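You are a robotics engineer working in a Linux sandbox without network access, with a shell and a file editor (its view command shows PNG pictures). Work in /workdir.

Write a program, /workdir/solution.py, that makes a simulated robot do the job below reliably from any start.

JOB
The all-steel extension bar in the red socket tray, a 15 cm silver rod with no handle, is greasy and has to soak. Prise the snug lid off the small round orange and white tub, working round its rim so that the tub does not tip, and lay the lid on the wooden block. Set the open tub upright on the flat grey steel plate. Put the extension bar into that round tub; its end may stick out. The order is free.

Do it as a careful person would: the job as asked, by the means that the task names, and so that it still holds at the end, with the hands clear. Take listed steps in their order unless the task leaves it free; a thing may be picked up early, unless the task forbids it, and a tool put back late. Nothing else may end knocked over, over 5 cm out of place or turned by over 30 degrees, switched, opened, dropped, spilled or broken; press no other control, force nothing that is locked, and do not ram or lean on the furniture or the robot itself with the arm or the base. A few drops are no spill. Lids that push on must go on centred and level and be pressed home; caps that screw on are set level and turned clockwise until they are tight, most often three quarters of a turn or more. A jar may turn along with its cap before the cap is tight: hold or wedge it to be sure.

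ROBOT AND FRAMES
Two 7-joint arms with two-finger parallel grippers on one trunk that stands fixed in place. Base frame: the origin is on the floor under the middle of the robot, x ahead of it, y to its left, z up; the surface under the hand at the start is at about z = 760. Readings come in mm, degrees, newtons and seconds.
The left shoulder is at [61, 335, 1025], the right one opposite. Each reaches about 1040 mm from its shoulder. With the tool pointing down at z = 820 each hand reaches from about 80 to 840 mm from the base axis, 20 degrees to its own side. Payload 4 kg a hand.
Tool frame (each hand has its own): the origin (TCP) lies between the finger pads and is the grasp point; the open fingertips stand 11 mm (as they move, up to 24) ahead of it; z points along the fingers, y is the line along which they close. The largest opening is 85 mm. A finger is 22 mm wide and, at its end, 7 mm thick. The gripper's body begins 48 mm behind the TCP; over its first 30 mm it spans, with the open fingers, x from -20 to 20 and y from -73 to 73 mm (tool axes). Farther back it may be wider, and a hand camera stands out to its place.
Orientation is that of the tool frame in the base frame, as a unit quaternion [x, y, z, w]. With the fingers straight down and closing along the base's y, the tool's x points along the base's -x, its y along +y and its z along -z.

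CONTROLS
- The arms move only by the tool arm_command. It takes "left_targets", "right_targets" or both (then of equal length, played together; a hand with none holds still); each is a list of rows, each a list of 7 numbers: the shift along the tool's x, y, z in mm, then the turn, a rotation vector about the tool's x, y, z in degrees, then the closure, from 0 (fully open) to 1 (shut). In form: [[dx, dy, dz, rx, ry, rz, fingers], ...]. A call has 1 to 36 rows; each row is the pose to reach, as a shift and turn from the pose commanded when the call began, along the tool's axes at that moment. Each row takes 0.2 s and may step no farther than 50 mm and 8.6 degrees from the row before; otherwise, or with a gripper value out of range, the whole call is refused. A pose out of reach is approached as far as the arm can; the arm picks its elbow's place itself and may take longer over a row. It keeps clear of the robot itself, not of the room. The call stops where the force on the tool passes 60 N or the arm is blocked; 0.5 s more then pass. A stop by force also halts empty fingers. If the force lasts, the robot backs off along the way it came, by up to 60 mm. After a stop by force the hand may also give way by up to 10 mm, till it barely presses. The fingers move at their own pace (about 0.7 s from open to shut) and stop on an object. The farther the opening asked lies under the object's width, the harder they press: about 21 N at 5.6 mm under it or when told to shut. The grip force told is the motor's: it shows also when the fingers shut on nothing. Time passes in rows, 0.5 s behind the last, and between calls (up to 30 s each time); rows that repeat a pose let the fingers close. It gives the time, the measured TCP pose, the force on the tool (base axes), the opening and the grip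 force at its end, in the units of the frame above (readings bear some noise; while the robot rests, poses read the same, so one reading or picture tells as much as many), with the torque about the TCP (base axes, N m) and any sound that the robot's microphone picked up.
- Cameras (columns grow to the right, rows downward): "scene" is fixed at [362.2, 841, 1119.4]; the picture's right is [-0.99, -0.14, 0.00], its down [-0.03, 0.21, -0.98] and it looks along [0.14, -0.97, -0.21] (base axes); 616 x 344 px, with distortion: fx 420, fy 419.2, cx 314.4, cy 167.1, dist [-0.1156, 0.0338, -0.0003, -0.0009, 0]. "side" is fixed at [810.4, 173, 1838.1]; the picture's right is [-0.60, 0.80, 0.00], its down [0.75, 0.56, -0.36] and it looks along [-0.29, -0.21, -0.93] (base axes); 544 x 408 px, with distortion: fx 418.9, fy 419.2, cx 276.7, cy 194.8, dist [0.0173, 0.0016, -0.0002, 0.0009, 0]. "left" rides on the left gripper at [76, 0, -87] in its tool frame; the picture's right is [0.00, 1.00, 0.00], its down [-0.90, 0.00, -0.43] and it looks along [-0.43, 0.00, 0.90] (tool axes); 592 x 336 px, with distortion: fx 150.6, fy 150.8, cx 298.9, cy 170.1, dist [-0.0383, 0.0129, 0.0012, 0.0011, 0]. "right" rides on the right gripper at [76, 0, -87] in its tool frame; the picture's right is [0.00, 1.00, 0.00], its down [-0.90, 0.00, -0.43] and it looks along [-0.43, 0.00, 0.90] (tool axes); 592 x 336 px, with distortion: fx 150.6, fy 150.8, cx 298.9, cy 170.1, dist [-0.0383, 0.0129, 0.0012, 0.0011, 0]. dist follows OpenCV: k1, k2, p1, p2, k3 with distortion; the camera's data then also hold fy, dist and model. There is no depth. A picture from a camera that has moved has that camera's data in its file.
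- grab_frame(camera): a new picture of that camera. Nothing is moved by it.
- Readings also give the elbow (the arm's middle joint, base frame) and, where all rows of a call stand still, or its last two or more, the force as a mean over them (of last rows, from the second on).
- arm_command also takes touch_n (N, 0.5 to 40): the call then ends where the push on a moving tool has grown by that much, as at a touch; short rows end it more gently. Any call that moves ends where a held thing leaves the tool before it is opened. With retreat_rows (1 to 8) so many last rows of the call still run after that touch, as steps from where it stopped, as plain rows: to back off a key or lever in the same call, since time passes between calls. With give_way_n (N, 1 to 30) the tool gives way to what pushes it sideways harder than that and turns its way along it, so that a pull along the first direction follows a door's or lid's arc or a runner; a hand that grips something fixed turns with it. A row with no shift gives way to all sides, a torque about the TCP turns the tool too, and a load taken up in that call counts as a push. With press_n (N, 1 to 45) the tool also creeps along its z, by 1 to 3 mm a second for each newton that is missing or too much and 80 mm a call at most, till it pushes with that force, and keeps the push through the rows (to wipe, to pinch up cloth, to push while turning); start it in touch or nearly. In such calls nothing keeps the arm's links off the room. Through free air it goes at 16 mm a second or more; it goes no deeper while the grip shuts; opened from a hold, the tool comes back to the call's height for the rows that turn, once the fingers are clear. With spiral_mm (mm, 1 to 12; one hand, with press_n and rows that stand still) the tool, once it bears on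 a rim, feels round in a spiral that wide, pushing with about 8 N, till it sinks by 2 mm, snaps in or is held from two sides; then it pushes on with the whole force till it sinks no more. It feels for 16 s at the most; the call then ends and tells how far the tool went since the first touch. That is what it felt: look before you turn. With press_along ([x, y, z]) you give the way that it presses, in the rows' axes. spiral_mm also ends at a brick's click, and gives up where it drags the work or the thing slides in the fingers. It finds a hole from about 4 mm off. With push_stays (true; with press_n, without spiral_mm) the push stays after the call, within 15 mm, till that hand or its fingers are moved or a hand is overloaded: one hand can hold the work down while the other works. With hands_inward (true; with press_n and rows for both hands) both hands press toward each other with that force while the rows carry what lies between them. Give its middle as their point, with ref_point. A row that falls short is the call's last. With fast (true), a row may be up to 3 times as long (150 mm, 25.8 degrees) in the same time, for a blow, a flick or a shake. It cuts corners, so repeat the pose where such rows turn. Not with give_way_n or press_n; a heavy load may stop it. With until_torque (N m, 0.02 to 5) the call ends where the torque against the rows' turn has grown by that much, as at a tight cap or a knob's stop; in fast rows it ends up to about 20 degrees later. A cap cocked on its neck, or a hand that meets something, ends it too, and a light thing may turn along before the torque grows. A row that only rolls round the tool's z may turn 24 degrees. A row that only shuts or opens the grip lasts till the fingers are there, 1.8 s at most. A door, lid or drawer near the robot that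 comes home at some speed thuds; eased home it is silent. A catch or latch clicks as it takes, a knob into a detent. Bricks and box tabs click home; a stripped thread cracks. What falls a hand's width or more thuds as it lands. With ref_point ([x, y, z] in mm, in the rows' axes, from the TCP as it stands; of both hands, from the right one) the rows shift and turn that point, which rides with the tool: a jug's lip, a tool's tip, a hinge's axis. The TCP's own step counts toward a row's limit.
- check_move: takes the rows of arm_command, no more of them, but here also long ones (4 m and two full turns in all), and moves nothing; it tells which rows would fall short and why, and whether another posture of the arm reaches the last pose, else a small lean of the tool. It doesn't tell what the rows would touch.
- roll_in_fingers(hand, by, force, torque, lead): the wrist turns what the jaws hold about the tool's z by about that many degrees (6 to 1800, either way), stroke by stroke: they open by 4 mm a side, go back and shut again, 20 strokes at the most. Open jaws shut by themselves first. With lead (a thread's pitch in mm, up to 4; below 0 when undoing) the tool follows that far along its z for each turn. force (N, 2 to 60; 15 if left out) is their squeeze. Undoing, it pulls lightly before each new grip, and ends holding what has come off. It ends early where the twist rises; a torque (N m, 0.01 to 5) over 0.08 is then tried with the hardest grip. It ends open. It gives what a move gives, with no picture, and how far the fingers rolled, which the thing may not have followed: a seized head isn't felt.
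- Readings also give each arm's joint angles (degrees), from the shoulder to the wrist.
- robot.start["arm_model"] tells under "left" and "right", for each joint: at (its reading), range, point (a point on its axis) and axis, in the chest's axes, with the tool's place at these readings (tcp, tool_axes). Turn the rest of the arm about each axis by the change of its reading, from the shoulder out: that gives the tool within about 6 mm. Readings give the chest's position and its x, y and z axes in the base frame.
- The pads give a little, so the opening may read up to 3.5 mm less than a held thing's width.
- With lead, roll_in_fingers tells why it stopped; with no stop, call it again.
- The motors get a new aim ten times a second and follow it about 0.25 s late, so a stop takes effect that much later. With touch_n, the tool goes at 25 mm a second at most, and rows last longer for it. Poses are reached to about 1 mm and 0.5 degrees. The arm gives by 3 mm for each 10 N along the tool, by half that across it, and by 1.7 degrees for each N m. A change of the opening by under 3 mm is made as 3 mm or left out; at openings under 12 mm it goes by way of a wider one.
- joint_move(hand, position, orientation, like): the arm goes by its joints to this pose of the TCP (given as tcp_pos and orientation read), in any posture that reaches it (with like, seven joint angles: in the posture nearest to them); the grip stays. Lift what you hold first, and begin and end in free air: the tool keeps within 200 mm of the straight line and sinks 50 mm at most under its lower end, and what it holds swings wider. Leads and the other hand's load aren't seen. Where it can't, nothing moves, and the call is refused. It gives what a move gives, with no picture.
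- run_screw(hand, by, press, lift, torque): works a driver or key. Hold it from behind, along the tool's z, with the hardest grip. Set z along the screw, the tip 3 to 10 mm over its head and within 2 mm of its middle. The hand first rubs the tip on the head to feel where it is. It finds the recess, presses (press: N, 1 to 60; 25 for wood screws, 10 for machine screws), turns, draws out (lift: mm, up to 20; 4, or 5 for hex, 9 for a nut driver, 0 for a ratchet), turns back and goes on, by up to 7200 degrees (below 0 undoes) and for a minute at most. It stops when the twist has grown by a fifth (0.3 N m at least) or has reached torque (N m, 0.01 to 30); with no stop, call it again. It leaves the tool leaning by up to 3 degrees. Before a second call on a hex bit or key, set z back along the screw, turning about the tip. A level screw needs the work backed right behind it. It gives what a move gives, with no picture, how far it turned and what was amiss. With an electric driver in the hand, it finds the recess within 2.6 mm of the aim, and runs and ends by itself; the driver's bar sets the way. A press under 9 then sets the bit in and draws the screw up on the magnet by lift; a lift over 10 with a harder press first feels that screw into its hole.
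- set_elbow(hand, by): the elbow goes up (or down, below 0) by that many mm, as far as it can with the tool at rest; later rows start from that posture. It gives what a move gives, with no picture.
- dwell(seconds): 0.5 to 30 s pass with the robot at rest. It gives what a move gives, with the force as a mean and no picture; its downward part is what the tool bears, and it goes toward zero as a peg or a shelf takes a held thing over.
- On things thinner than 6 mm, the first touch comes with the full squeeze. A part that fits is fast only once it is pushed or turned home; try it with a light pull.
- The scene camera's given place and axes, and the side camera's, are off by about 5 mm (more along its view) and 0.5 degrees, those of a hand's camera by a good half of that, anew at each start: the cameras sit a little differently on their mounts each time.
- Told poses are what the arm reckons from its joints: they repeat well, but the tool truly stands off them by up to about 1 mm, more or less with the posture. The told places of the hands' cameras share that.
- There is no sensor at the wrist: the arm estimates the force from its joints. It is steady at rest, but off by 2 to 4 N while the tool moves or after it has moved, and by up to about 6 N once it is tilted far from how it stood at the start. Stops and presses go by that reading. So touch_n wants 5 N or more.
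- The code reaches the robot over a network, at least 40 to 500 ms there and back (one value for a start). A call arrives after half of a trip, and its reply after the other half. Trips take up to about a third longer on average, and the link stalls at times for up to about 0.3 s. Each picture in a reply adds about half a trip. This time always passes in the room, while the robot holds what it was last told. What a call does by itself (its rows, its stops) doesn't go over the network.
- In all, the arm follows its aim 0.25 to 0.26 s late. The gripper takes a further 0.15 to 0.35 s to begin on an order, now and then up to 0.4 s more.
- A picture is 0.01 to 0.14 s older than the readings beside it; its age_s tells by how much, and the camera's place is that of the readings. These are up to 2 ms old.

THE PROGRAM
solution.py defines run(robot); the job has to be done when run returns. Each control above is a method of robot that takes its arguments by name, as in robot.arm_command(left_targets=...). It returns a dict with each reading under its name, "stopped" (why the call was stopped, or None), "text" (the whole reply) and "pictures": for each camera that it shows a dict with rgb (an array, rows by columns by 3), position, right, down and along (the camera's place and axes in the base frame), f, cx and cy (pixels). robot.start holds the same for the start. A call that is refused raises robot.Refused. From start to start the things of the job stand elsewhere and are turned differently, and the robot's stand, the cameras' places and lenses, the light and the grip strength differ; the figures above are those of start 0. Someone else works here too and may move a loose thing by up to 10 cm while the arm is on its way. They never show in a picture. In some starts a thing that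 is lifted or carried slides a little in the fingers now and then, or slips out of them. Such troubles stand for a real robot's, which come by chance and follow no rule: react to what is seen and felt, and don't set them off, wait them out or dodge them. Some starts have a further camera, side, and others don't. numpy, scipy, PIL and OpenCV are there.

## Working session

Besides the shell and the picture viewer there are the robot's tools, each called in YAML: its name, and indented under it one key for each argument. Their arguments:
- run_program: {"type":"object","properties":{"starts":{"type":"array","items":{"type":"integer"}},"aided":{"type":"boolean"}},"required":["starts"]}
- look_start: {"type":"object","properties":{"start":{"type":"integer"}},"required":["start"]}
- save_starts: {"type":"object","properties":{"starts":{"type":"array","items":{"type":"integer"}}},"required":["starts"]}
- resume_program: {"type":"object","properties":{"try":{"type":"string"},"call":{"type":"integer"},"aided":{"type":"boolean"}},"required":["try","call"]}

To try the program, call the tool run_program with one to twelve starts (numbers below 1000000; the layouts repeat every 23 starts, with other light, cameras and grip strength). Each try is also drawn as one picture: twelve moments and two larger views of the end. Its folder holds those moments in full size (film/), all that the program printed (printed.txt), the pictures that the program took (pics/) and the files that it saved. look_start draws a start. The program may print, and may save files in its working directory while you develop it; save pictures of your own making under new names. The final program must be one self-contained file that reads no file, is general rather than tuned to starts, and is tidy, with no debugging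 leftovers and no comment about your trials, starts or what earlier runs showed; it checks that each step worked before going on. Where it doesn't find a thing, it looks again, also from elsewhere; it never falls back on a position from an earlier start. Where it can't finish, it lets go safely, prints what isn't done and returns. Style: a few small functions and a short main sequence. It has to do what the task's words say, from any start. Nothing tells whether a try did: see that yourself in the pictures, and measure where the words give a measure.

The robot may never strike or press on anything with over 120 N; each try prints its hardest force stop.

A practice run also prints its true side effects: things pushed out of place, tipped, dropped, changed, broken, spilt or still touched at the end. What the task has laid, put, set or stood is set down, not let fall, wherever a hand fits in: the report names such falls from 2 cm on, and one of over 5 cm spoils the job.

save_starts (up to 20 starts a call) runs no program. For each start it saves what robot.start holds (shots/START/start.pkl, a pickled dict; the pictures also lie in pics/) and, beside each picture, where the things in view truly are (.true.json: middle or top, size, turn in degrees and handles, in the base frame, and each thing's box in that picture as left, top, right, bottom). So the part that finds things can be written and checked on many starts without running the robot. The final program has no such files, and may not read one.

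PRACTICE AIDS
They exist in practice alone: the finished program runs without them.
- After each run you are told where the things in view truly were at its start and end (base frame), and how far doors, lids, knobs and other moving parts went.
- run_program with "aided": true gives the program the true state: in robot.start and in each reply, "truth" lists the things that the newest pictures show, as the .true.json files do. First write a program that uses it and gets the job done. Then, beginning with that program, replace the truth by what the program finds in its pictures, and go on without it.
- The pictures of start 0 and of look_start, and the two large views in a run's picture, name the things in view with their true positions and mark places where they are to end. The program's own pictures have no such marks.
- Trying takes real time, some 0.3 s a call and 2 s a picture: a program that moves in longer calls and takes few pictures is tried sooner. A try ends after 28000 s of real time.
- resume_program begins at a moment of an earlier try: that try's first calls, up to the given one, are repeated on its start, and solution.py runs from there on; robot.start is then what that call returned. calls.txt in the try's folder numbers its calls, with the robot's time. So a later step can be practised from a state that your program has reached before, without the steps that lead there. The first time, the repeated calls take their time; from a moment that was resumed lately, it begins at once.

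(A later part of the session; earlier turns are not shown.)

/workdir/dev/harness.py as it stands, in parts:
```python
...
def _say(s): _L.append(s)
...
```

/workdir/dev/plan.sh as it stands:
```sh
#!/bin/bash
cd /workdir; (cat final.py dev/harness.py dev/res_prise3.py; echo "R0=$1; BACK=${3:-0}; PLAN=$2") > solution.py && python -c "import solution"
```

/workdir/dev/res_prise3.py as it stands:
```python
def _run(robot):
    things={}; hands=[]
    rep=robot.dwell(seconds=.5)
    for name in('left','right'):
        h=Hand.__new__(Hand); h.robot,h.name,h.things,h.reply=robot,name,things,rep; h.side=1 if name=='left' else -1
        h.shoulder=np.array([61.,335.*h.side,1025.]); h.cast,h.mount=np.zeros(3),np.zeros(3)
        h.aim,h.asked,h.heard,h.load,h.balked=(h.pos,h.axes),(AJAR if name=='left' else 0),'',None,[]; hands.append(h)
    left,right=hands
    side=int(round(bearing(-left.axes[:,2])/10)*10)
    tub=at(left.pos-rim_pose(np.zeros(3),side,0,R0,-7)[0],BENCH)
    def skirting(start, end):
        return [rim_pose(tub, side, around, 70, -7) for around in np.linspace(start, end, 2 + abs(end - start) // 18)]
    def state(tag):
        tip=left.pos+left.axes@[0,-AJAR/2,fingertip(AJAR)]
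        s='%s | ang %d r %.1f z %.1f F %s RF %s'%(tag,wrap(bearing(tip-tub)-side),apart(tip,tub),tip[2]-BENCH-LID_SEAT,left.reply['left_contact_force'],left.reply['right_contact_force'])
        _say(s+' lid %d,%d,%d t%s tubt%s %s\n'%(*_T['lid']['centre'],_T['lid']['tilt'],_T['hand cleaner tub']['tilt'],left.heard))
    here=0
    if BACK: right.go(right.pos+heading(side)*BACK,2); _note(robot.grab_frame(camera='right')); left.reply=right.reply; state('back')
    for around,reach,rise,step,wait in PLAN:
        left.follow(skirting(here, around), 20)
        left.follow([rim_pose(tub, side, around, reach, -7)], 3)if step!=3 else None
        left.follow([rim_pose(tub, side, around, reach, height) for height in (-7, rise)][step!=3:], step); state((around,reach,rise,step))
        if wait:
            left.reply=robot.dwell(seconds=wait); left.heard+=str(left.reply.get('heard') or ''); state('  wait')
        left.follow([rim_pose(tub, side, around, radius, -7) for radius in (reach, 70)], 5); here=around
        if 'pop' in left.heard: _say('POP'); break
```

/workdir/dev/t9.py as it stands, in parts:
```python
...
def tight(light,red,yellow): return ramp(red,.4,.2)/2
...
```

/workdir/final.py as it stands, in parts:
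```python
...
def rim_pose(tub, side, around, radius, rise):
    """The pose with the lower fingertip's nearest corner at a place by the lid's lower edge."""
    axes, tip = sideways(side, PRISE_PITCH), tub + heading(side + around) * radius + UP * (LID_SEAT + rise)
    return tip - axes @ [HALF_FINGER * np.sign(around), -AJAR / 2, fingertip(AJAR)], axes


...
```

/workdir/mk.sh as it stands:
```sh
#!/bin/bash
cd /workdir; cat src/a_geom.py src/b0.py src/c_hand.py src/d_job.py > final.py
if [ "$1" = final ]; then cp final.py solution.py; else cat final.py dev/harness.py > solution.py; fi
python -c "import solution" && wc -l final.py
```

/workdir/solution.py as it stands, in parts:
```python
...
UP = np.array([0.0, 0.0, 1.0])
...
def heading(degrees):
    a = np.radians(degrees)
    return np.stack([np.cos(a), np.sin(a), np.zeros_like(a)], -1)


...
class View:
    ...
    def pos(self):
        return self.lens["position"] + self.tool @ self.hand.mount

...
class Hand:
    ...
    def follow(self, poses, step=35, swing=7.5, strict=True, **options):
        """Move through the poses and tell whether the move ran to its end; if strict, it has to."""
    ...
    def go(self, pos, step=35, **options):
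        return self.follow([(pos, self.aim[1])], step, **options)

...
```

resume_program:
  try: "053_start194"
  call: 235
  aided: true

```text
start 194: the program ran to its end; ended at 427 s after 4 calls; force stops 0; side effects: none; picture: runs/067_start194/film.png
truly, at the start (base frame, mm): lid middle [561.0, 149.0, 848.0], turned -175.0 degrees; oak bench block middle [738.0, 238.0, 790.0], turned 134.0 degrees; hand cleaner tub middle [561.0, 149.0, 805.0], turned -175.0 degrees; surface plate middle [423.0, -26.0, 777.0], turned -32.0 degrees; extension bar middle [785.0, -262.0, 773.0], turned 135.0 degrees; drive socket middle [663.0, -172.0, 786.0], turned 45.0 degrees; drive socket middle [658.0, -219.0, 786.0], turned 45.0 degrees; drive socket middle [654.0, -265.0, 786.0], turned 45.0 degrees; drive socket middle [726.0, -236.0, 785.0], turned 45.0 degrees
truly, at the end (base frame, mm): lid middle [565.0, 149.0, 849.0], turned 180.0 degrees; oak bench block middle [738.0, 238.0, 790.0], turned 134.0 degrees; hand cleaner tub middle [565.0, 150.0, 805.0], turned 179.0 degrees; surface plate middle [423.0, -26.0, 777.0], turned -32.0 degrees; extension bar middle [785.0, -262.0, 773.0], turned 135.0 degrees; drive socket middle [663.0, -172.0, 786.0], turned 45.0 degrees; drive socket middle [658.0, -219.0, 786.0], turned 45.0 degrees; castor wheel middle [905.0, 113.0, 816.0], turned 44.0 degrees; drive socket middle [726.0, -236.0, 785.0], turned 45.0 degrees; drive socket middle [654.0, -265.0, 786.0], turned 45.0 degrees; socket tray middle [771.0, -248.0, 782.0], turned 45.0 degrees; nut driver middle [827.0, -219.0, 779.0], turned 133.0 degrees; drive socket middle [722.0, -282.0, 785.0], turned 45.0 degrees; drive socket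 middle [718.0, -329.0, 784.0], turned 45.0 degrees; drive socket middle [790.0, -299.0, 784.0], turned 45.0 degrees; grey tub middle [1011.0, 7.0, 840.0], turned 45.0 degrees
```

```bash
cd /workdir && cut -c1-200 runs/067_start194/lines.txt; ./mk.sh final
```

```text
{lid 565,149,853 t6} [heard pop] (0, 53.5, 9, 3) | ang 0 r 53.1 z 9.6 F [3.5, 2.1, -0.5] RF [2.2, -1.6, -2.3] lid 565,149,853 t6 tubt0 pop
 {lid 565,149,849 t0} POP calls 4 checks 0
945 final.py
```

```bash
cd /workdir && dev/plan.sh 85 "[(a,53.5,9,3,0) for a in (-70,-35,0,35,70)]" 0
```

```text
(no output)
```

resume_program:
  try: "053_start194"
  call: 235
  aided: true

```text
start 194: the program ran to its end; ended at 454 s after 16 calls; force stops 0; side effects: none; picture: runs/068_start194/film.png
truly, at the start (base frame, mm): lid middle [561.0, 149.0, 848.0], turned -175.0 degrees; oak bench block middle [738.0, 238.0, 790.0], turned 134.0 degrees; hand cleaner tub middle [561.0, 149.0, 805.0], turned -175.0 degrees; surface plate middle [423.0, -26.0, 777.0], turned -32.0 degrees; extension bar middle [785.0, -262.0, 773.0], turned 135.0 degrees; drive socket middle [663.0, -172.0, 786.0], turned 45.0 degrees; drive socket middle [658.0, -219.0, 786.0], turned 45.0 degrees; drive socket middle [654.0, -265.0, 786.0], turned 45.0 degrees; drive socket middle [726.0, -236.0, 785.0], turned 45.0 degrees
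truly, at the end (base frame, mm): lid middle [566.0, 148.0, 848.0], turned -180.0 degrees; oak bench block middle [738.0, 238.0, 790.0], turned 134.0 degrees; hand cleaner tub middle [566.0, 148.0, 805.0], turned -179.0 degrees; surface plate middle [423.0, -26.0, 777.0], turned -32.0 degrees; extension bar middle [785.0, -262.0, 773.0], turned 135.0 degrees; drive socket middle [663.0, -172.0, 786.0], turned 45.0 degrees; drive socket middle [658.0, -219.0, 786.0], turned 45.0 degrees; castor wheel middle [905.0, 113.0, 816.0], turned 44.0 degrees; drive socket middle [726.0, -236.0, 785.0], turned 45.0 degrees; drive socket middle [654.0, -265.0, 786.0], turned 45.0 degrees; socket tray middle [771.0, -248.0, 782.0], turned 45.0 degrees; nut driver middle [827.0, -219.0, 779.0], turned 133.0 degrees; drive socket middle [722.0, -282.0, 785.0], turned 45.0 degrees; drive socket middle [718.0, -329.0, 784.0], turned 45.0 degrees; drive socket middle [790.0, -299.0, 784.0], turned 45.0 degrees; grey tub middle [1011.0, 7.0, 840.0], turned 45.0 degrees
```

resume_program:
  try: "053_start194"
  call: 141
  aided: true

```text
start 194: the program ran to its end; ended at 269 s after 10 calls; force stops 0; side effects: none; picture: runs/069_start194/film.png
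truly, at the start (base frame, mm): lid middle [561.0, 149.0, 848.0], turned -175.0 degrees; oak bench block middle [738.0, 238.0, 790.0], turned 134.0 degrees; hand cleaner tub middle [561.0, 149.0, 805.0], turned -175.0 degrees; surface plate middle [423.0, -26.0, 777.0], turned -32.0 degrees; extension bar middle [785.0, -262.0, 773.0], turned 135.0 degrees; drive socket middle [663.0, -172.0, 786.0], turned 45.0 degrees; drive socket middle [658.0, -219.0, 786.0], turned 45.0 degrees; drive socket middle [654.0, -265.0, 786.0], turned 45.0 degrees; drive socket middle [726.0, -236.0, 785.0], turned 45.0 degrees
truly, at the end (base frame, mm): lid middle [559.0, 149.0, 849.0], turned -179.0 degrees; oak bench block middle [738.0, 238.0, 790.0], turned 134.0 degrees; hand cleaner tub middle [559.0, 149.0, 805.0], turned -179.0 degrees; surface plate middle [423.0, -26.0, 777.0], turned -32.0 degrees; extension bar middle [785.0, -262.0, 773.0], turned 135.0 degrees; drive socket middle [663.0, -172.0, 786.0], turned 45.0 degrees; drive socket middle [658.0, -219.0, 786.0], turned 45.0 degrees; castor wheel middle [905.0, 113.0, 816.0], turned 44.0 degrees; drive socket middle [726.0, -236.0, 785.0], turned 45.0 degrees; drive socket middle [654.0, -265.0, 786.0], turned 45.0 degrees; socket tray middle [771.0, -248.0, 782.0], turned 45.0 degrees; nut driver middle [827.0, -219.0, 779.0], turned 133.0 degrees; drive socket middle [722.0, -282.0, 785.0], turned 45.0 degrees; drive socket middle [718.0, -329.0, 784.0], turned 45.0 degrees; drive socket middle [790.0, -299.0, 784.0], turned 45.0 degrees; grey tub middle [1011.0, 7.0, 840.0], turned 45.0 degrees
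```

resume_program:
  try: "053_start194"
  call: 329
  aided: true

```text
start 194: the program ran to its end; ended at 627 s after 16 calls; force stops 0; side effects: none; picture: runs/070_start194/film.png
truly, at the start (base frame, mm): lid middle [561.0, 149.0, 848.0], turned -175.0 degrees; oak bench block middle [738.0, 238.0, 790.0], turned 134.0 degrees; hand cleaner tub middle [561.0, 149.0, 805.0], turned -175.0 degrees; surface plate middle [423.0, -26.0, 777.0], turned -32.0 degrees; extension bar middle [785.0, -262.0, 773.0], turned 135.0 degrees; drive socket middle [663.0, -172.0, 786.0], turned 45.0 degrees; drive socket middle [658.0, -219.0, 786.0], turned 45.0 degrees; drive socket middle [654.0, -265.0, 786.0], turned 45.0 degrees; drive socket middle [726.0, -236.0, 785.0], turned 45.0 degrees
truly, at the end (base frame, mm): lid middle [567.0, 149.0, 849.0], turned 176.0 degrees; oak bench block middle [738.0, 238.0, 790.0], turned 134.0 degrees; hand cleaner tub middle [567.0, 149.0, 805.0], turned 177.0 degrees; surface plate middle [423.0, -26.0, 777.0], turned -32.0 degrees; extension bar middle [785.0, -262.0, 773.0], turned 135.0 degrees; drive socket middle [663.0, -172.0, 786.0], turned 45.0 degrees; drive socket middle [658.0, -219.0, 786.0], turned 45.0 degrees; castor wheel middle [905.0, 113.0, 816.0], turned 44.0 degrees; drive socket middle [726.0, -236.0, 785.0], turned 45.0 degrees; drive socket middle [654.0, -265.0, 786.0], turned 45.0 degrees; socket tray middle [771.0, -248.0, 782.0], turned 45.0 degrees; nut driver middle [827.0, -219.0, 779.0], turned 133.0 degrees; drive socket middle [722.0, -282.0, 785.0], turned 45.0 degrees; drive socket middle [718.0, -329.0, 784.0], turned 45.0 degrees; drive socket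 middle [790.0, -299.0, 784.0], turned 45.0 degrees; grey tub middle [1011.0, 7.0, 840.0], turned 45.0 degrees
```

```bash
cd /workdir && for r in 068 069 070; do sed 's/{[^}]*} *//g' runs/${r}_start194/lines.txt | cut -c1-160; done; ./mk.sh final
```

```text
(-70, 53.5, 9, 3) | ang -73 r 64.0 z 7.4 F [3.1, 2.4, -7.0] RF [1.0, -3.9, -1.2] lid 562,147,851 t4 tubt4 
 (-35, 53.5, 9, 3) | ang -43 r 60.3 z 7.8 F [1.9, 1.5, -4.4] RF [0.3, -3.0, -1.1] lid 562,147,851 t5 tubt5 
 (0, 53.5, 9, 3) | ang 0 r 52.9 z 7.5 F [1.1, 1.2, -7.3] RF [1.5, -2.7, -1.7] lid 563,148,851 t4 tubt4 
 (35, 53.5, 9, 3) | ang 43 r 60.1 z 7.2 F [2.0, 2.3, -5.0] RF [2.4, -3.6, -1.4] lid 563,147,851 t4 tubt4 
 (70, 53.5, 9, 3) | ang 72 r 63.2 z 7.9 F [1.4, 3.2, -5.4] RF [2.0, -3.8, -0.9] lid 568,148,851 t4 tubt4 
 calls 16 checks 0
(-70, 53.5, 9, 3) | ang -72 r 64.1 z 6.9 F [3.5, 2.4, -5.2] RF [1.7, -5.2, -0.3] lid 560,147,851 t4 tubt4 
 (-35, 53.5, 9, 3) | ang -44 r 60.5 z 7.0 F [1.9, 0.6, -5.6] RF [0.9, -3.6, -2.0] lid 560,148,851 t4 tubt4 
 [heard pop] (0, 53.5, 9, 3) | ang 0 r 53.3 z 8.4 F [3.1, 2.1, 0.0] RF [0.6, -2.2, -1.3] lid 559,149,853 t6 tubt0 pop
 POP calls 10 checks 0
(-70, 53.5, 9, 3) | ang -72 r 63.8 z 7.6 F [2.9, 3.0, -4.7] RF [1.0, -2.6, -1.9] lid 563,147,851 t4 tubt4 
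 (-35, 53.5, 9, 3) | ang -43 r 60.8 z 7.4 F [1.8, 2.4, -6.8] RF [1.8, -1.8, -1.9] lid 563,147,851 t4 tubt4 
 (0, 53.5, 9, 3) | ang 0 r 52.9 z 7.5 F [2.3, 0.7, -5.4] RF [1.7, -2.4, -2.2] lid 564,147,851 t5 tubt4 
 (35, 53.5, 9, 3) | ang 43 r 60.8 z 9.0 F [1.8, 5.3, -7.6] RF [2.7, -4.1, -2.0] lid 565,146,852 t5 tubt5 
 [heard pop] (70, 53.5, 9, 3) | ang 73 r 63.5 z 10.5 F [1.4, 1.2, 1.7] RF [1.0, -1.2, -0.8] lid 567,149,855 t7 tubt0 pop
 POP calls 16 checks 0
945 final.py
```

```bash
cd /workdir && python - <<'EOF'
s=open('dev/res_prise3.py').read()
s=s.replace("    if BACK: right.go(right.pos+heading(side)*BACK,2);","""    if BACK:
        p=right.pos; right.follow([(p+UP*26,right.axes),(p+UP*26+heading(side)*BACK,right.axes)],10)
        right.go(right.pos-UP*16,1,strict=False,touch_n=8); _say('dz %.1f'%(right.pos[2]-p[2]))
    if BACK:""")
open('dev/res_prise3.py','w').write(s)
EOF
dev/plan.sh 85 "[(a,54.5,r,3,0) for r in (3,6) for a in (-35,0,35)]" 42; grep -n -A4 "if BACK" solution.py | cut -c1-170
```

```text
1056:    if BACK:
1057-        p=right.pos; right.follow([(p+UP*26,right.axes),(p+UP*26+heading(side)*BACK,right.axes)],10)
1058-        right.go(right.pos-UP*16,1,strict=False,touch_n=8); _say('dz %.1f'%(right.pos[2]-p[2]))
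1059:    if BACK: _note(robot.grab_frame(camera='right')); left.reply=right.reply; state('back')
1060-    for around,reach,rise,step,wait in PLAN:
1061-        left.follow(skirting(here, around), 20)
1062-        left.follow([rim_pose(tub, side, around, reach, -7)], 3)if step!=3 else None
1063-        left.follow([rim_pose(tub, side, around, reach, height) for height in (-7, rise)][step!=3:], step); state((around,reach,rise,step))
```

resume_program:
  try: "053_start194"
  call: 235
  aided: true

```text
start 194: the program ran to its end; ended at 463 s after 22 calls; force stops 0; side effects: filler tub/cap is still touched; picture: runs/071_start194/film.png
truly, at the start (base frame, mm): lid middle [561.0, 149.0, 848.0], turned -175.0 degrees; oak bench block middle [738.0, 238.0, 790.0], turned 134.0 degrees; hand cleaner tub middle [561.0, 149.0, 805.0], turned -175.0 degrees; surface plate middle [423.0, -26.0, 777.0], turned -32.0 degrees; extension bar middle [785.0, -262.0, 773.0], turned 135.0 degrees; drive socket middle [663.0, -172.0, 786.0], turned 45.0 degrees; drive socket middle [658.0, -219.0, 786.0], turned 45.0 degrees; drive socket middle [654.0, -265.0, 786.0], turned 45.0 degrees; drive socket middle [726.0, -236.0, 785.0], turned 45.0 degrees
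truly, at the end (base frame, mm): lid middle [566.0, 149.0, 848.0], turned 180.0 degrees; oak bench block middle [738.0, 238.0, 790.0], turned 134.0 degrees; hand cleaner tub middle [565.0, 149.0, 805.0], turned -180.0 degrees; surface plate middle [423.0, -26.0, 777.0], turned -32.0 degrees; extension bar middle [785.0, -262.0, 773.0], turned 135.0 degrees; drive socket middle [663.0, -172.0, 786.0], turned 45.0 degrees; castor wheel middle [905.0, 113.0, 816.0], turned 44.0 degrees; drive socket middle [658.0, -219.0, 786.0], turned 45.0 degrees; drive socket middle [726.0, -236.0, 785.0], turned 45.0 degrees; drive socket middle [654.0, -265.0, 786.0], turned 45.0 degrees; nut driver middle [827.0, -219.0, 779.0], turned 133.0 degrees; socket tray middle [771.0, -248.0, 782.0], turned 45.0 degrees; drive socket middle [722.0, -282.0, 785.0], turned 45.0 degrees
```

```bash
cd /workdir && sed 's/{[^}]*} *//g' runs/071_start194/lines.txt | cut -c1-220; cp solution.py dev/last_exp.py; ./mk.sh final
```

```text
[stop#3 stopped in row 14 (right hand): the force on the tool change] dz 18.3 back | ang 0 r 85.1 z -7.8 F [2.6, 2.4, -0.8] RF [0.1, -1.5, -0.2] lid 566,149,848 t0 tubt0 
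 (-35, 54.5, 3, 3) | ang -43 r 61.5 z 1.1 F [2.0, 2.4, -6.1] RF [0.3, -1.4, -0.3] lid 565,148,848 t1 tubt1 
 (0, 54.5, 3, 3) | ang 0 r 54.0 z 0.1 F [3.9, 0.8, -5.7] RF [0.4, -1.7, -0.4] lid 566,149,848 t0 tubt0 
 (35, 54.5, 3, 3) | ang 42 r 60.8 z 0.7 F [2.3, 1.6, -5.0] RF [0.9, -1.5, -0.2] lid 567,149,848 t0 tubt0 
 (-35, 54.5, 6, 3) | ang -43 r 61.2 z 4.6 F [2.1, 0.8, -6.1] RF [0.9, -2.2, 1.1] lid 566,148,850 t3 tubt3 
 (0, 54.5, 6, 3) | ang 0 r 53.6 z 4.7 F [3.0, 1.0, -8.3] RF [0.7, -3.2, 0.2] lid 566,148,850 t3 tubt2 
 (35, 54.5, 6, 3) | ang 43 r 60.4 z 4.5 F [3.8, 0.9, -6.5] RF [0.7, -2.5, 0.2] lid 567,148,850 t2 tubt2 
 calls 22 checks 0
945 final.py
```

```bash
cd /workdir && sed -i "s/touch_n=8); _say('dz/touch_n=8); right.go(right.pos-UP*5,2,strict=False); _say('dz/" dev/res_prise3.py && dev/plan.sh 85 "[(a,54.5,r,3,0) for r in (4,7) for a in (-35,0,35)]" 46
```

```text
(no output)
```

resume_program:
  try: "053_start194"
  call: 235
  aided: true

```text
start 194: the program ran to its end; ended at 464 s after 23 calls; force stops 0; side effects: filler tub/cap is still touched; picture: runs/072_start194/film.png
truly, at the start (base frame, mm): lid middle [561.0, 149.0, 848.0], turned -175.0 degrees; oak bench block middle [738.0, 238.0, 790.0], turned 134.0 degrees; hand cleaner tub middle [561.0, 149.0, 805.0], turned -175.0 degrees; surface plate middle [423.0, -26.0, 777.0], turned -32.0 degrees; extension bar middle [785.0, -262.0, 773.0], turned 135.0 degrees; drive socket middle [663.0, -172.0, 786.0], turned 45.0 degrees; drive socket middle [658.0, -219.0, 786.0], turned 45.0 degrees; drive socket middle [654.0, -265.0, 786.0], turned 45.0 degrees; drive socket middle [726.0, -236.0, 785.0], turned 45.0 degrees
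truly, at the end (base frame, mm): lid middle [567.0, 148.0, 848.0], turned 178.0 degrees; oak bench block middle [738.0, 238.0, 790.0], turned 134.0 degrees; hand cleaner tub middle [566.0, 148.0, 805.0], turned 179.0 degrees; surface plate middle [423.0, -26.0, 777.0], turned -32.0 degrees; extension bar middle [785.0, -262.0, 773.0], turned 135.0 degrees; drive socket middle [663.0, -172.0, 786.0], turned 45.0 degrees; castor wheel middle [905.0, 113.0, 816.0], turned 44.0 degrees; drive socket middle [658.0, -219.0, 786.0], turned 45.0 degrees; drive socket middle [726.0, -236.0, 785.0], turned 45.0 degrees; drive socket middle [654.0, -265.0, 786.0], turned 45.0 degrees; nut driver middle [827.0, -219.0, 779.0], turned 133.0 degrees; socket tray middle [771.0, -248.0, 782.0], turned 45.0 degrees; drive socket middle [722.0, -282.0, 785.0], turned 45.0 degrees
```

```bash
cd /workdir && sed 's/{[^}]*} *//g' runs/072_start194/lines.txt | cut -c1-220; ./mk.sh final
```

```text
[stop#3 stopped in row 15 (right hand): the force on the tool change] dz 18.1 back | ang 0 r 85.0 z -7.7 F [2.7, 2.4, -0.6] RF [-0.3, -3.5, 5.7] lid 566,149,848 t0 tubt0 
 (-35, 54.5, 4, 3) | ang -43 r 62.1 z 0.8 F [2.6, 4.0, -7.7] RF [-0.4, -3.9, 6.3] lid 566,148,848 t1 tubt0 
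 (0, 54.5, 4, 3) | ang 0 r 53.9 z 1.4 F [3.6, 0.9, -8.6] RF [1.7, -2.3, 6.8] lid 566,148,848 t1 tubt1 
 (35, 54.5, 4, 3) | ang 43 r 61.9 z 1.4 F [3.1, 1.4, -7.1] RF [2.4, -0.2, 5.5] lid 567,149,848 t0 tubt0 
 (-35, 54.5, 7, 3) | ang -43 r 61.5 z 4.9 F [2.0, 2.1, -7.4] RF [1.6, -2.8, 5.0] lid 567,148,850 t3 tubt3 
 (0, 54.5, 7, 3) | ang 0 r 54.3 z 4.1 F [3.3, -0.2, -8.4] RF [0.5, -2.0, 4.4] lid 567,148,849 t1 tubt1 
 (35, 54.5, 7, 3) | ang 42 r 61.8 z 6.8 F [1.2, 1.6, -2.0] RF [1.6, 0.8, 3.8] lid 567,148,848 t0 tubt0 
 calls 23 checks 0
945 final.py
```

```bash
cd /workdir && dev/plan.sh 85 "[(a,54.5,8,20,0) for a in (-70,-35,0,35,70,35,0,-35)]" 0
```

```text
(no output)
```

resume_program:
  try: "053_start194"
  call: 235
  aided: true

```text
start 194: the program ran to its end; ended at 427 s after 5 calls; force stops 0; side effects: none; picture: runs/073_start194/film.png
truly, at the start (base frame, mm): lid middle [561.0, 149.0, 848.0], turned -175.0 degrees; oak bench block middle [738.0, 238.0, 790.0], turned 134.0 degrees; hand cleaner tub middle [561.0, 149.0, 805.0], turned -175.0 degrees; surface plate middle [423.0, -26.0, 777.0], turned -32.0 degrees; extension bar middle [785.0, -262.0, 773.0], turned 135.0 degrees; drive socket middle [663.0, -172.0, 786.0], turned 45.0 degrees; drive socket middle [658.0, -219.0, 786.0], turned 45.0 degrees; drive socket middle [654.0, -265.0, 786.0], turned 45.0 degrees; drive socket middle [726.0, -236.0, 785.0], turned 45.0 degrees
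truly, at the end (base frame, mm): lid middle [564.0, 148.0, 849.0], turned 180.0 degrees; oak bench block middle [738.0, 238.0, 790.0], turned 134.0 degrees; hand cleaner tub middle [564.0, 148.0, 805.0], turned -179.0 degrees; surface plate middle [423.0, -26.0, 777.0], turned -32.0 degrees; extension bar middle [785.0, -262.0, 773.0], turned 135.0 degrees; drive socket middle [663.0, -172.0, 786.0], turned 45.0 degrees; castor wheel middle [905.0, 113.0, 816.0], turned 44.0 degrees; drive socket middle [658.0, -219.0, 786.0], turned 45.0 degrees; drive socket middle [726.0, -236.0, 785.0], turned 45.0 degrees; drive socket middle [654.0, -265.0, 786.0], turned 45.0 degrees; socket tray middle [771.0, -248.0, 782.0], turned 45.0 degrees; nut driver middle [827.0, -219.0, 779.0], turned 133.0 degrees; drive socket middle [722.0, -282.0, 785.0], turned 45.0 degrees; grey tub middle [1011.0, 7.0, 840.0], turned 45.0 degrees; drive socket middle [718.0, -329.0, 784.0], turned 45.0 degrees; drive socket middle [790.0, -299.0, 784.0], turned 45.0 degrees
```

resume_program:
  try: "053_start194"
  call: 141
  aided: true

```text
start 194: the program ran to its end; ended at 256 s after 5 calls; force stops 0; side effects: none; picture: runs/074_start194/film.png
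truly, at the start (base frame, mm): lid middle [561.0, 149.0, 848.0], turned -175.0 degrees; oak bench block middle [738.0, 238.0, 790.0], turned 134.0 degrees; hand cleaner tub middle [561.0, 149.0, 805.0], turned -175.0 degrees; surface plate middle [423.0, -26.0, 777.0], turned -32.0 degrees; extension bar middle [785.0, -262.0, 773.0], turned 135.0 degrees; drive socket middle [663.0, -172.0, 786.0], turned 45.0 degrees; drive socket middle [658.0, -219.0, 786.0], turned 45.0 degrees; drive socket middle [654.0, -265.0, 786.0], turned 45.0 degrees; drive socket middle [726.0, -236.0, 785.0], turned 45.0 degrees
truly, at the end (base frame, mm): lid middle [561.0, 149.0, 849.0], turned -178.0 degrees; oak bench block middle [738.0, 238.0, 790.0], turned 134.0 degrees; hand cleaner tub middle [561.0, 149.0, 805.0], turned -176.0 degrees; surface plate middle [423.0, -26.0, 777.0], turned -32.0 degrees; extension bar middle [785.0, -262.0, 773.0], turned 135.0 degrees; drive socket middle [663.0, -172.0, 786.0], turned 45.0 degrees; castor wheel middle [905.0, 113.0, 816.0], turned 44.0 degrees; drive socket middle [658.0, -219.0, 786.0], turned 45.0 degrees; drive socket middle [726.0, -236.0, 785.0], turned 45.0 degrees; drive socket middle [654.0, -265.0, 786.0], turned 45.0 degrees; socket tray middle [771.0, -248.0, 782.0], turned 45.0 degrees; nut driver middle [827.0, -219.0, 779.0], turned 133.0 degrees; drive socket middle [722.0, -282.0, 785.0], turned 45.0 degrees; grey tub middle [1011.0, 7.0, 840.0], turned 45.0 degrees; drive socket middle [718.0, -329.0, 784.0], turned 45.0 degrees; drive socket middle [790.0, -299.0, 784.0], turned 45.0 degrees
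```

resume_program:
  try: "053_start194"
  call: 329
  aided: true

```text
start 194: the program ran to its end; ended at 600 s after 5 calls; force stops 0; side effects: none; picture: runs/075_start194/film.png
truly, at the start (base frame, mm): lid middle [561.0, 149.0, 848.0], turned -175.0 degrees; oak bench block middle [738.0, 238.0, 790.0], turned 134.0 degrees; hand cleaner tub middle [561.0, 149.0, 805.0], turned -175.0 degrees; surface plate middle [423.0, -26.0, 777.0], turned -32.0 degrees; extension bar middle [785.0, -262.0, 773.0], turned 135.0 degrees; drive socket middle [663.0, -172.0, 786.0], turned 45.0 degrees; drive socket middle [658.0, -219.0, 786.0], turned 45.0 degrees; drive socket middle [654.0, -265.0, 786.0], turned 45.0 degrees; drive socket middle [726.0, -236.0, 785.0], turned 45.0 degrees
truly, at the end (base frame, mm): lid middle [564.0, 147.0, 849.0], turned 179.0 degrees; oak bench block middle [738.0, 238.0, 790.0], turned 134.0 degrees; hand cleaner tub middle [565.0, 147.0, 805.0], turned 180.0 degrees; surface plate middle [423.0, -26.0, 777.0], turned -32.0 degrees; extension bar middle [785.0, -262.0, 773.0], turned 135.0 degrees; drive socket middle [663.0, -172.0, 786.0], turned 45.0 degrees; castor wheel middle [905.0, 113.0, 816.0], turned 44.0 degrees; drive socket middle [658.0, -219.0, 786.0], turned 45.0 degrees; drive socket middle [726.0, -236.0, 785.0], turned 45.0 degrees; drive socket middle [654.0, -265.0, 786.0], turned 45.0 degrees; socket tray middle [771.0, -248.0, 782.0], turned 45.0 degrees; nut driver middle [827.0, -219.0, 779.0], turned 133.0 degrees; drive socket middle [722.0, -282.0, 785.0], turned 45.0 degrees; grey tub middle [1011.0, 7.0, 840.0], turned 45.0 degrees; drive socket middle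 [718.0, -329.0, 784.0], turned 45.0 degrees; drive socket middle [790.0, -299.0, 784.0], turned 45.0 degrees
```

```bash
cd /workdir && for r in 073 074 075; do sed 's/{[^}]*} *//g; s/RF \[[^]]*\]//' runs/${r}_start194/lines.txt | cut -c1-140; done; ./mk.sh final
```

```text
[heard pop] (-70, 54.5, 8, 20) | ang -73 r 64.7 z 7.8 F [3.8, 2.3, -0.5]  lid 564,148,853 t5 tubt0 pop
 POP calls 5 checks 0
[heard pop] (-70, 54.5, 8, 20) | ang -73 r 65.2 z 8.2 F [2.8, 0.8, 0.9]  lid 560,149,852 t5 tubt0 pop
 POP calls 5 checks 0
[heard pop] (-70, 54.5, 8, 20) | ang -73 r 65.9 z 8.8 F [1.7, 1.8, 0.2]  lid 565,148,852 t5 tubt0 pop
 POP calls 5 checks 0
945 final.py
```

```bash
cd /workdir && cp -r src src_bak_053 && python - <<'EOF'
import sys; sys.path.insert(0,'dev'); from sub import sub
sub('d','''round the rim, till it pops."""''','''round the rim till it pops, briskly if it sits tight."""''')
sub('d','''    for reach, rise in ((55.5, 2), (54.5, 4), (53.5, 6)):
''','''    for reach, rise, pace in ((55.5, 2, 3), (54.5, 4, 3), (54.5, 8, 20)):
''')
sub('d','''            left.follow([rim_pose(tub, side, around, reach, height) for height in (-7, rise)], 3)
''','''            left.follow([rim_pose(tub, side, around, reach, -7)], 3)
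            left.follow([rim_pose(tub, side, around, reach, rise)], 3 if "pop" in left.heard else pace)
''')
EOF
./mk.sh && diff final_053.py final.py; sed -i 's/in ((55.5, 2, 3), (54.5, 4, 3), (54.5, 8, 20)):/in ((54.5, 8, 20),):/' solution.py && cat >> solution.py <<'EOF'

tub_to_plate=bar_to_tub=lambda *a: True
EOF
python -c "import solution"; awk 'length>120' final.py | wc -l
```

```text
946 final.py
603c603
<     """Lift the lid's edge a little at place after place round the rim, till it pops."""
---
>     """Lift the lid's edge a little at place after place round the rim till it pops, briskly if it sits tight."""
611c611
<     for reach, rise in ((55.5, 2), (54.5, 4), (53.5, 6)):
---
>     for reach, rise, pace in ((55.5, 2, 3), (54.5, 4, 3), (54.5, 8, 20)):
614c614,615
<             left.follow([rim_pose(tub, side, around, reach, height) for height in (-7, rise)], 3)
---
>             left.follow([rim_pose(tub, side, around, reach, -7)], 3)
>             left.follow([rim_pose(tub, side, around, reach, rise)], 3 if "pop" in left.heard else pace)
0
```

run_program:
  starts: [179,187,106,192]
  aided: true

```text
start 179: the program ran to its end; ended at 161 s after 85 calls; force stops 0; side effects: none; picture: runs/076_start179/film.png
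truly, at the start (base frame, mm): lid middle [316.0, -9.0, 848.0], turned 147.0 degrees; oak bench block middle [406.0, 289.0, 790.0], turned -25.0 degrees; hand cleaner tub middle [316.0, -9.0, 805.0], turned 147.0 degrees; surface plate middle [404.0, -296.0, 777.0], turned 88.0 degrees; extension bar middle [790.0, -130.0, 773.0], turned 180.0 degrees; castor wheel middle [610.0, 220.0, 816.0], turned 89.0 degrees; drive socket middle [640.0, -153.0, 786.0], turned 90.0 degrees; drive socket middle [670.0, -189.0, 786.0], turned 90.0 degrees
truly, at the end (base frame, mm): lid middle [405.0, 294.0, 825.0], turned -173.0 degrees; oak bench block middle [406.0, 289.0, 790.0], turned -25.0 degrees; hand cleaner tub middle [316.0, -7.0, 805.0], turned 146.0 degrees; surface plate middle [404.0, -296.0, 777.0], turned 88.0 degrees; extension bar middle [790.0, -130.0, 773.0], turned 180.0 degrees
Done.

start 187: the program ran to its end; ended at 173 s after 82 calls; force stops 0; side effects: none; picture: runs/076_start187/film.png
truly, at the start (base frame, mm): lid middle [610.0, 249.0, 848.0], turned -146.0 degrees; oak bench block middle [704.0, 399.0, 790.0], turned 52.0 degrees; hand cleaner tub middle [610.0, 249.0, 805.0], turned -146.0 degrees; surface plate middle [335.0, -6.0, 777.0], turned -11.0 degrees; extension bar middle [749.0, -226.0, 773.0], turned 135.0 degrees; drive socket middle [627.0, -137.0, 786.0], turned 45.0 degrees; drive socket middle [623.0, -183.0, 786.0], turned 45.0 degrees; drive socket middle [619.0, -230.0, 786.0], turned 45.0 degrees; drive socket middle [691.0, -200.0, 785.0], turned 45.0 degrees; drive socket middle [687.0, -247.0, 785.0], turned 45.0 degrees; drive socket middle [682.0, -294.0, 784.0], turned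 45.0 degrees; socket tray middle [735.0, -212.0, 782.0], turned 45.0 degrees
truly, at the end (base frame, mm): lid middle [703.0, 398.0, 825.0], turned -37.0 degrees; oak bench block middle [704.0, 399.0, 790.0], turned 52.0 degrees; hand cleaner tub middle [610.0, 249.0, 805.0], turned -146.0 degrees; surface plate middle [335.0, -6.0, 777.0], turned -11.0 degrees; extension bar middle [749.0, -226.0, 773.0], turned 135.0 degrees
Done.

start 106: the program ran to its end; ended at 192 s after 100 calls; force stops 0; side effects: none; picture: runs/076_start106/film.png
truly, at the start (base frame, mm): lid middle [644.0, 213.0, 848.0], turned 92.0 degrees; oak bench block middle [788.0, 324.0, 790.0], turned -177.0 degrees; hand cleaner tub middle [644.0, 213.0, 805.0], turned 92.0 degrees; surface plate middle [435.0, -83.0, 777.0], turned -34.0 degrees; extension bar middle [785.0, -262.0, 773.0], turned 135.0 degrees
truly, at the end (base frame, mm): lid middle [785.0, 324.0, 825.0], turned 135.0 degrees; oak bench block middle [788.0, 324.0, 790.0], turned -177.0 degrees; hand cleaner tub middle [643.0, 214.0, 805.0], turned 92.0 degrees; surface plate middle [435.0, -83.0, 777.0], turned -34.0 degrees; extension bar middle [785.0, -262.0, 773.0], turned 135.0 degrees
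Done.

start 192: the program ran to its end; ended at 204 s after 93 calls; force stops 0; side effects: none; picture: runs/076_start192/film.png
truly, at the start (base frame, mm): lid middle [534.0, 131.0, 848.0], turned 67.0 degrees; oak bench block middle [665.0, 348.0, 790.0], turned -6.0 degrees; hand cleaner tub middle [534.0, 131.0, 805.0], turned 67.0 degrees; surface plate middle [352.0, 20.0, 777.0], turned -145.0 degrees; extension bar middle [785.0, -191.0, 773.0], turned 135.0 degrees; drive socket middle [663.0, -101.0, 786.0], turned 45.0 degrees; drive socket middle [658.0, -148.0, 786.0], turned 45.0 degrees; drive socket middle [654.0, -195.0, 786.0], turned 45.0 degrees; drive socket middle [726.0, -165.0, 785.0], turned 45.0 degrees; drive socket middle [722.0, -212.0, 785.0], turned 45.0 degrees; drive socket middle [718.0, -258.0, 784.0], turned 45.0 degrees; socket tray middle [771.0, -177.0, 782.0], turned 45.0 degrees
truly, at the end (base frame, mm): lid middle [667.0, 347.0, 825.0], turned 116.0 degrees; oak bench block middle [665.0, 348.0, 790.0], turned -6.0 degrees; hand cleaner tub middle [534.0, 134.0, 805.0], turned 66.0 degrees; surface plate middle [352.0, 20.0, 777.0], turned -145.0 degrees; extension bar middle [785.0, -191.0, 773.0], turned 135.0 degrees
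Done.
```

```bash
cd /workdir && for s in 179 187 106 192; do grep -h -A1 "<prise" runs/076_start$s/lines.txt | cut -c1-330; done; ./mk.sh final
```

```text
<prise #47 79s> {lid 316,-7,853 t5} [heard pop] {lid 316,-8,849 t0} {lid 316,-8,852 t5} {lid 317,-8,849 t0} {lid 317,-8,853 t5} {lid 317,-8,849 t0} lid13:0.79(-2,0^83) 
<pinch_lid #63 101s> {lid 316,-9,863 t16} {lid 315,-13,893 t19} op 9.1 [-13, 48, -19, 131, -77, 58, 85] 
<prise #47 93s> {lid 610,249,853 t5} [heard pop] {lid 610,249,849 t0} {lid 610,249,853 t6} {lid 610,249,849 t0} {lid 610,249,852 t5} {lid 610,249,849 t0} lid13:0.74(-2,1^83) 
<pinch_lid #63 117s> {lid 608,247,862 t16} {lid 608,243,892 t20} op 8.8 [-27, 62, -4, 69, -57, 92, 46] 
<prise #56 101s> {lid 642,215,852 t4} [heard pop] {lid 643,214,849 t0} {lid 643,214,852 t5} {lid 643,214,849 t0} {lid 643,214,852 t4} {lid 643,214,849 t0} {lid 644,214,852 t4} {lid 643,214,849 t0} {lid 644,214,852 t5} {lid 643,214,849 t0} lid15:0.75(0,-4^83) 
<pinch_lid #80 138s> {lid 644,212,862 t15} {lid 644,212,864 t18} {lid 645,209,892 t20} op 8.7 [-43, 60, -34, 93, -56, 54, 47] 
<prise #48 94s> {lid 533,133,853 t5} [heard pop] {lid 534,133,849 t0} {lid 533,133,852 t5} {lid 534,133,849 t0} {lid 534,133,852 t5} {lid 534,133,849 t0} {lid 534,133,852 t5} {lid 534,133,849 t0} {lid 535,133,853 t6} {lid 534,133,849 t0} lid13:0.76(0,4^83) 
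<pinch_lid #72 139s> {lid 535,131,863 t15} {lid 534,131,864 t18} {tub 534,134,805 t0} {lid 535,122,890 t20} op 9.2 [-34, 58, -29, 96, -50, 64, 50] 
946 final.py
```

```bash
cd /workdir && ./mk.sh final && cmp solution.py final.py && grep -c -i "harness\|pickle\|open(\|truth" solution.py; sed -n 602,625p solution.py
```

```text
946 final.py
0
def prise(left, right, tub, side):
    """Lift the lid's edge a little at place after place round the rim till it pops, briskly if it sits tight."""
    def skirting(start, end):
        return [rim_pose(tub, side, around, 70, -7) for around in np.linspace(start, end, 2 + abs(end - start) // 18)]

    room = free_places(left, tub, side)
    ends = [next((end for end in ends if left.reaches(skirting(0, end))), 0) for ends in (room, room[::-1])]
    places = list(np.linspace(*ends, max(3, 1 + (ends[1] - ends[0]) // 30)).astype(int))
    here = 0
    for reach, rise, pace in ((55.5, 2, 3), (54.5, 4, 3), (54.5, 8, 20)):
        for around in places:
            left.follow(skirting(here, around), 20)
            left.follow([rim_pose(tub, side, around, reach, -7)], 3)
            left.follow([rim_pose(tub, side, around, reach, rise)], 3 if "pop" in left.heard else pace)
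            left.follow([rim_pose(tub, side, around, radius, -7) for radius in (reach, 70)], 5)
            here = around
        if "pop" in left.heard:
            break
        places.reverse()
    left.follow(skirting(here, 0), 20)
    require(stayed(right.look(), "lid", right.things, 12), "the tub has moved")
    require("pop" in left.heard, "the lid has not come loose")
```

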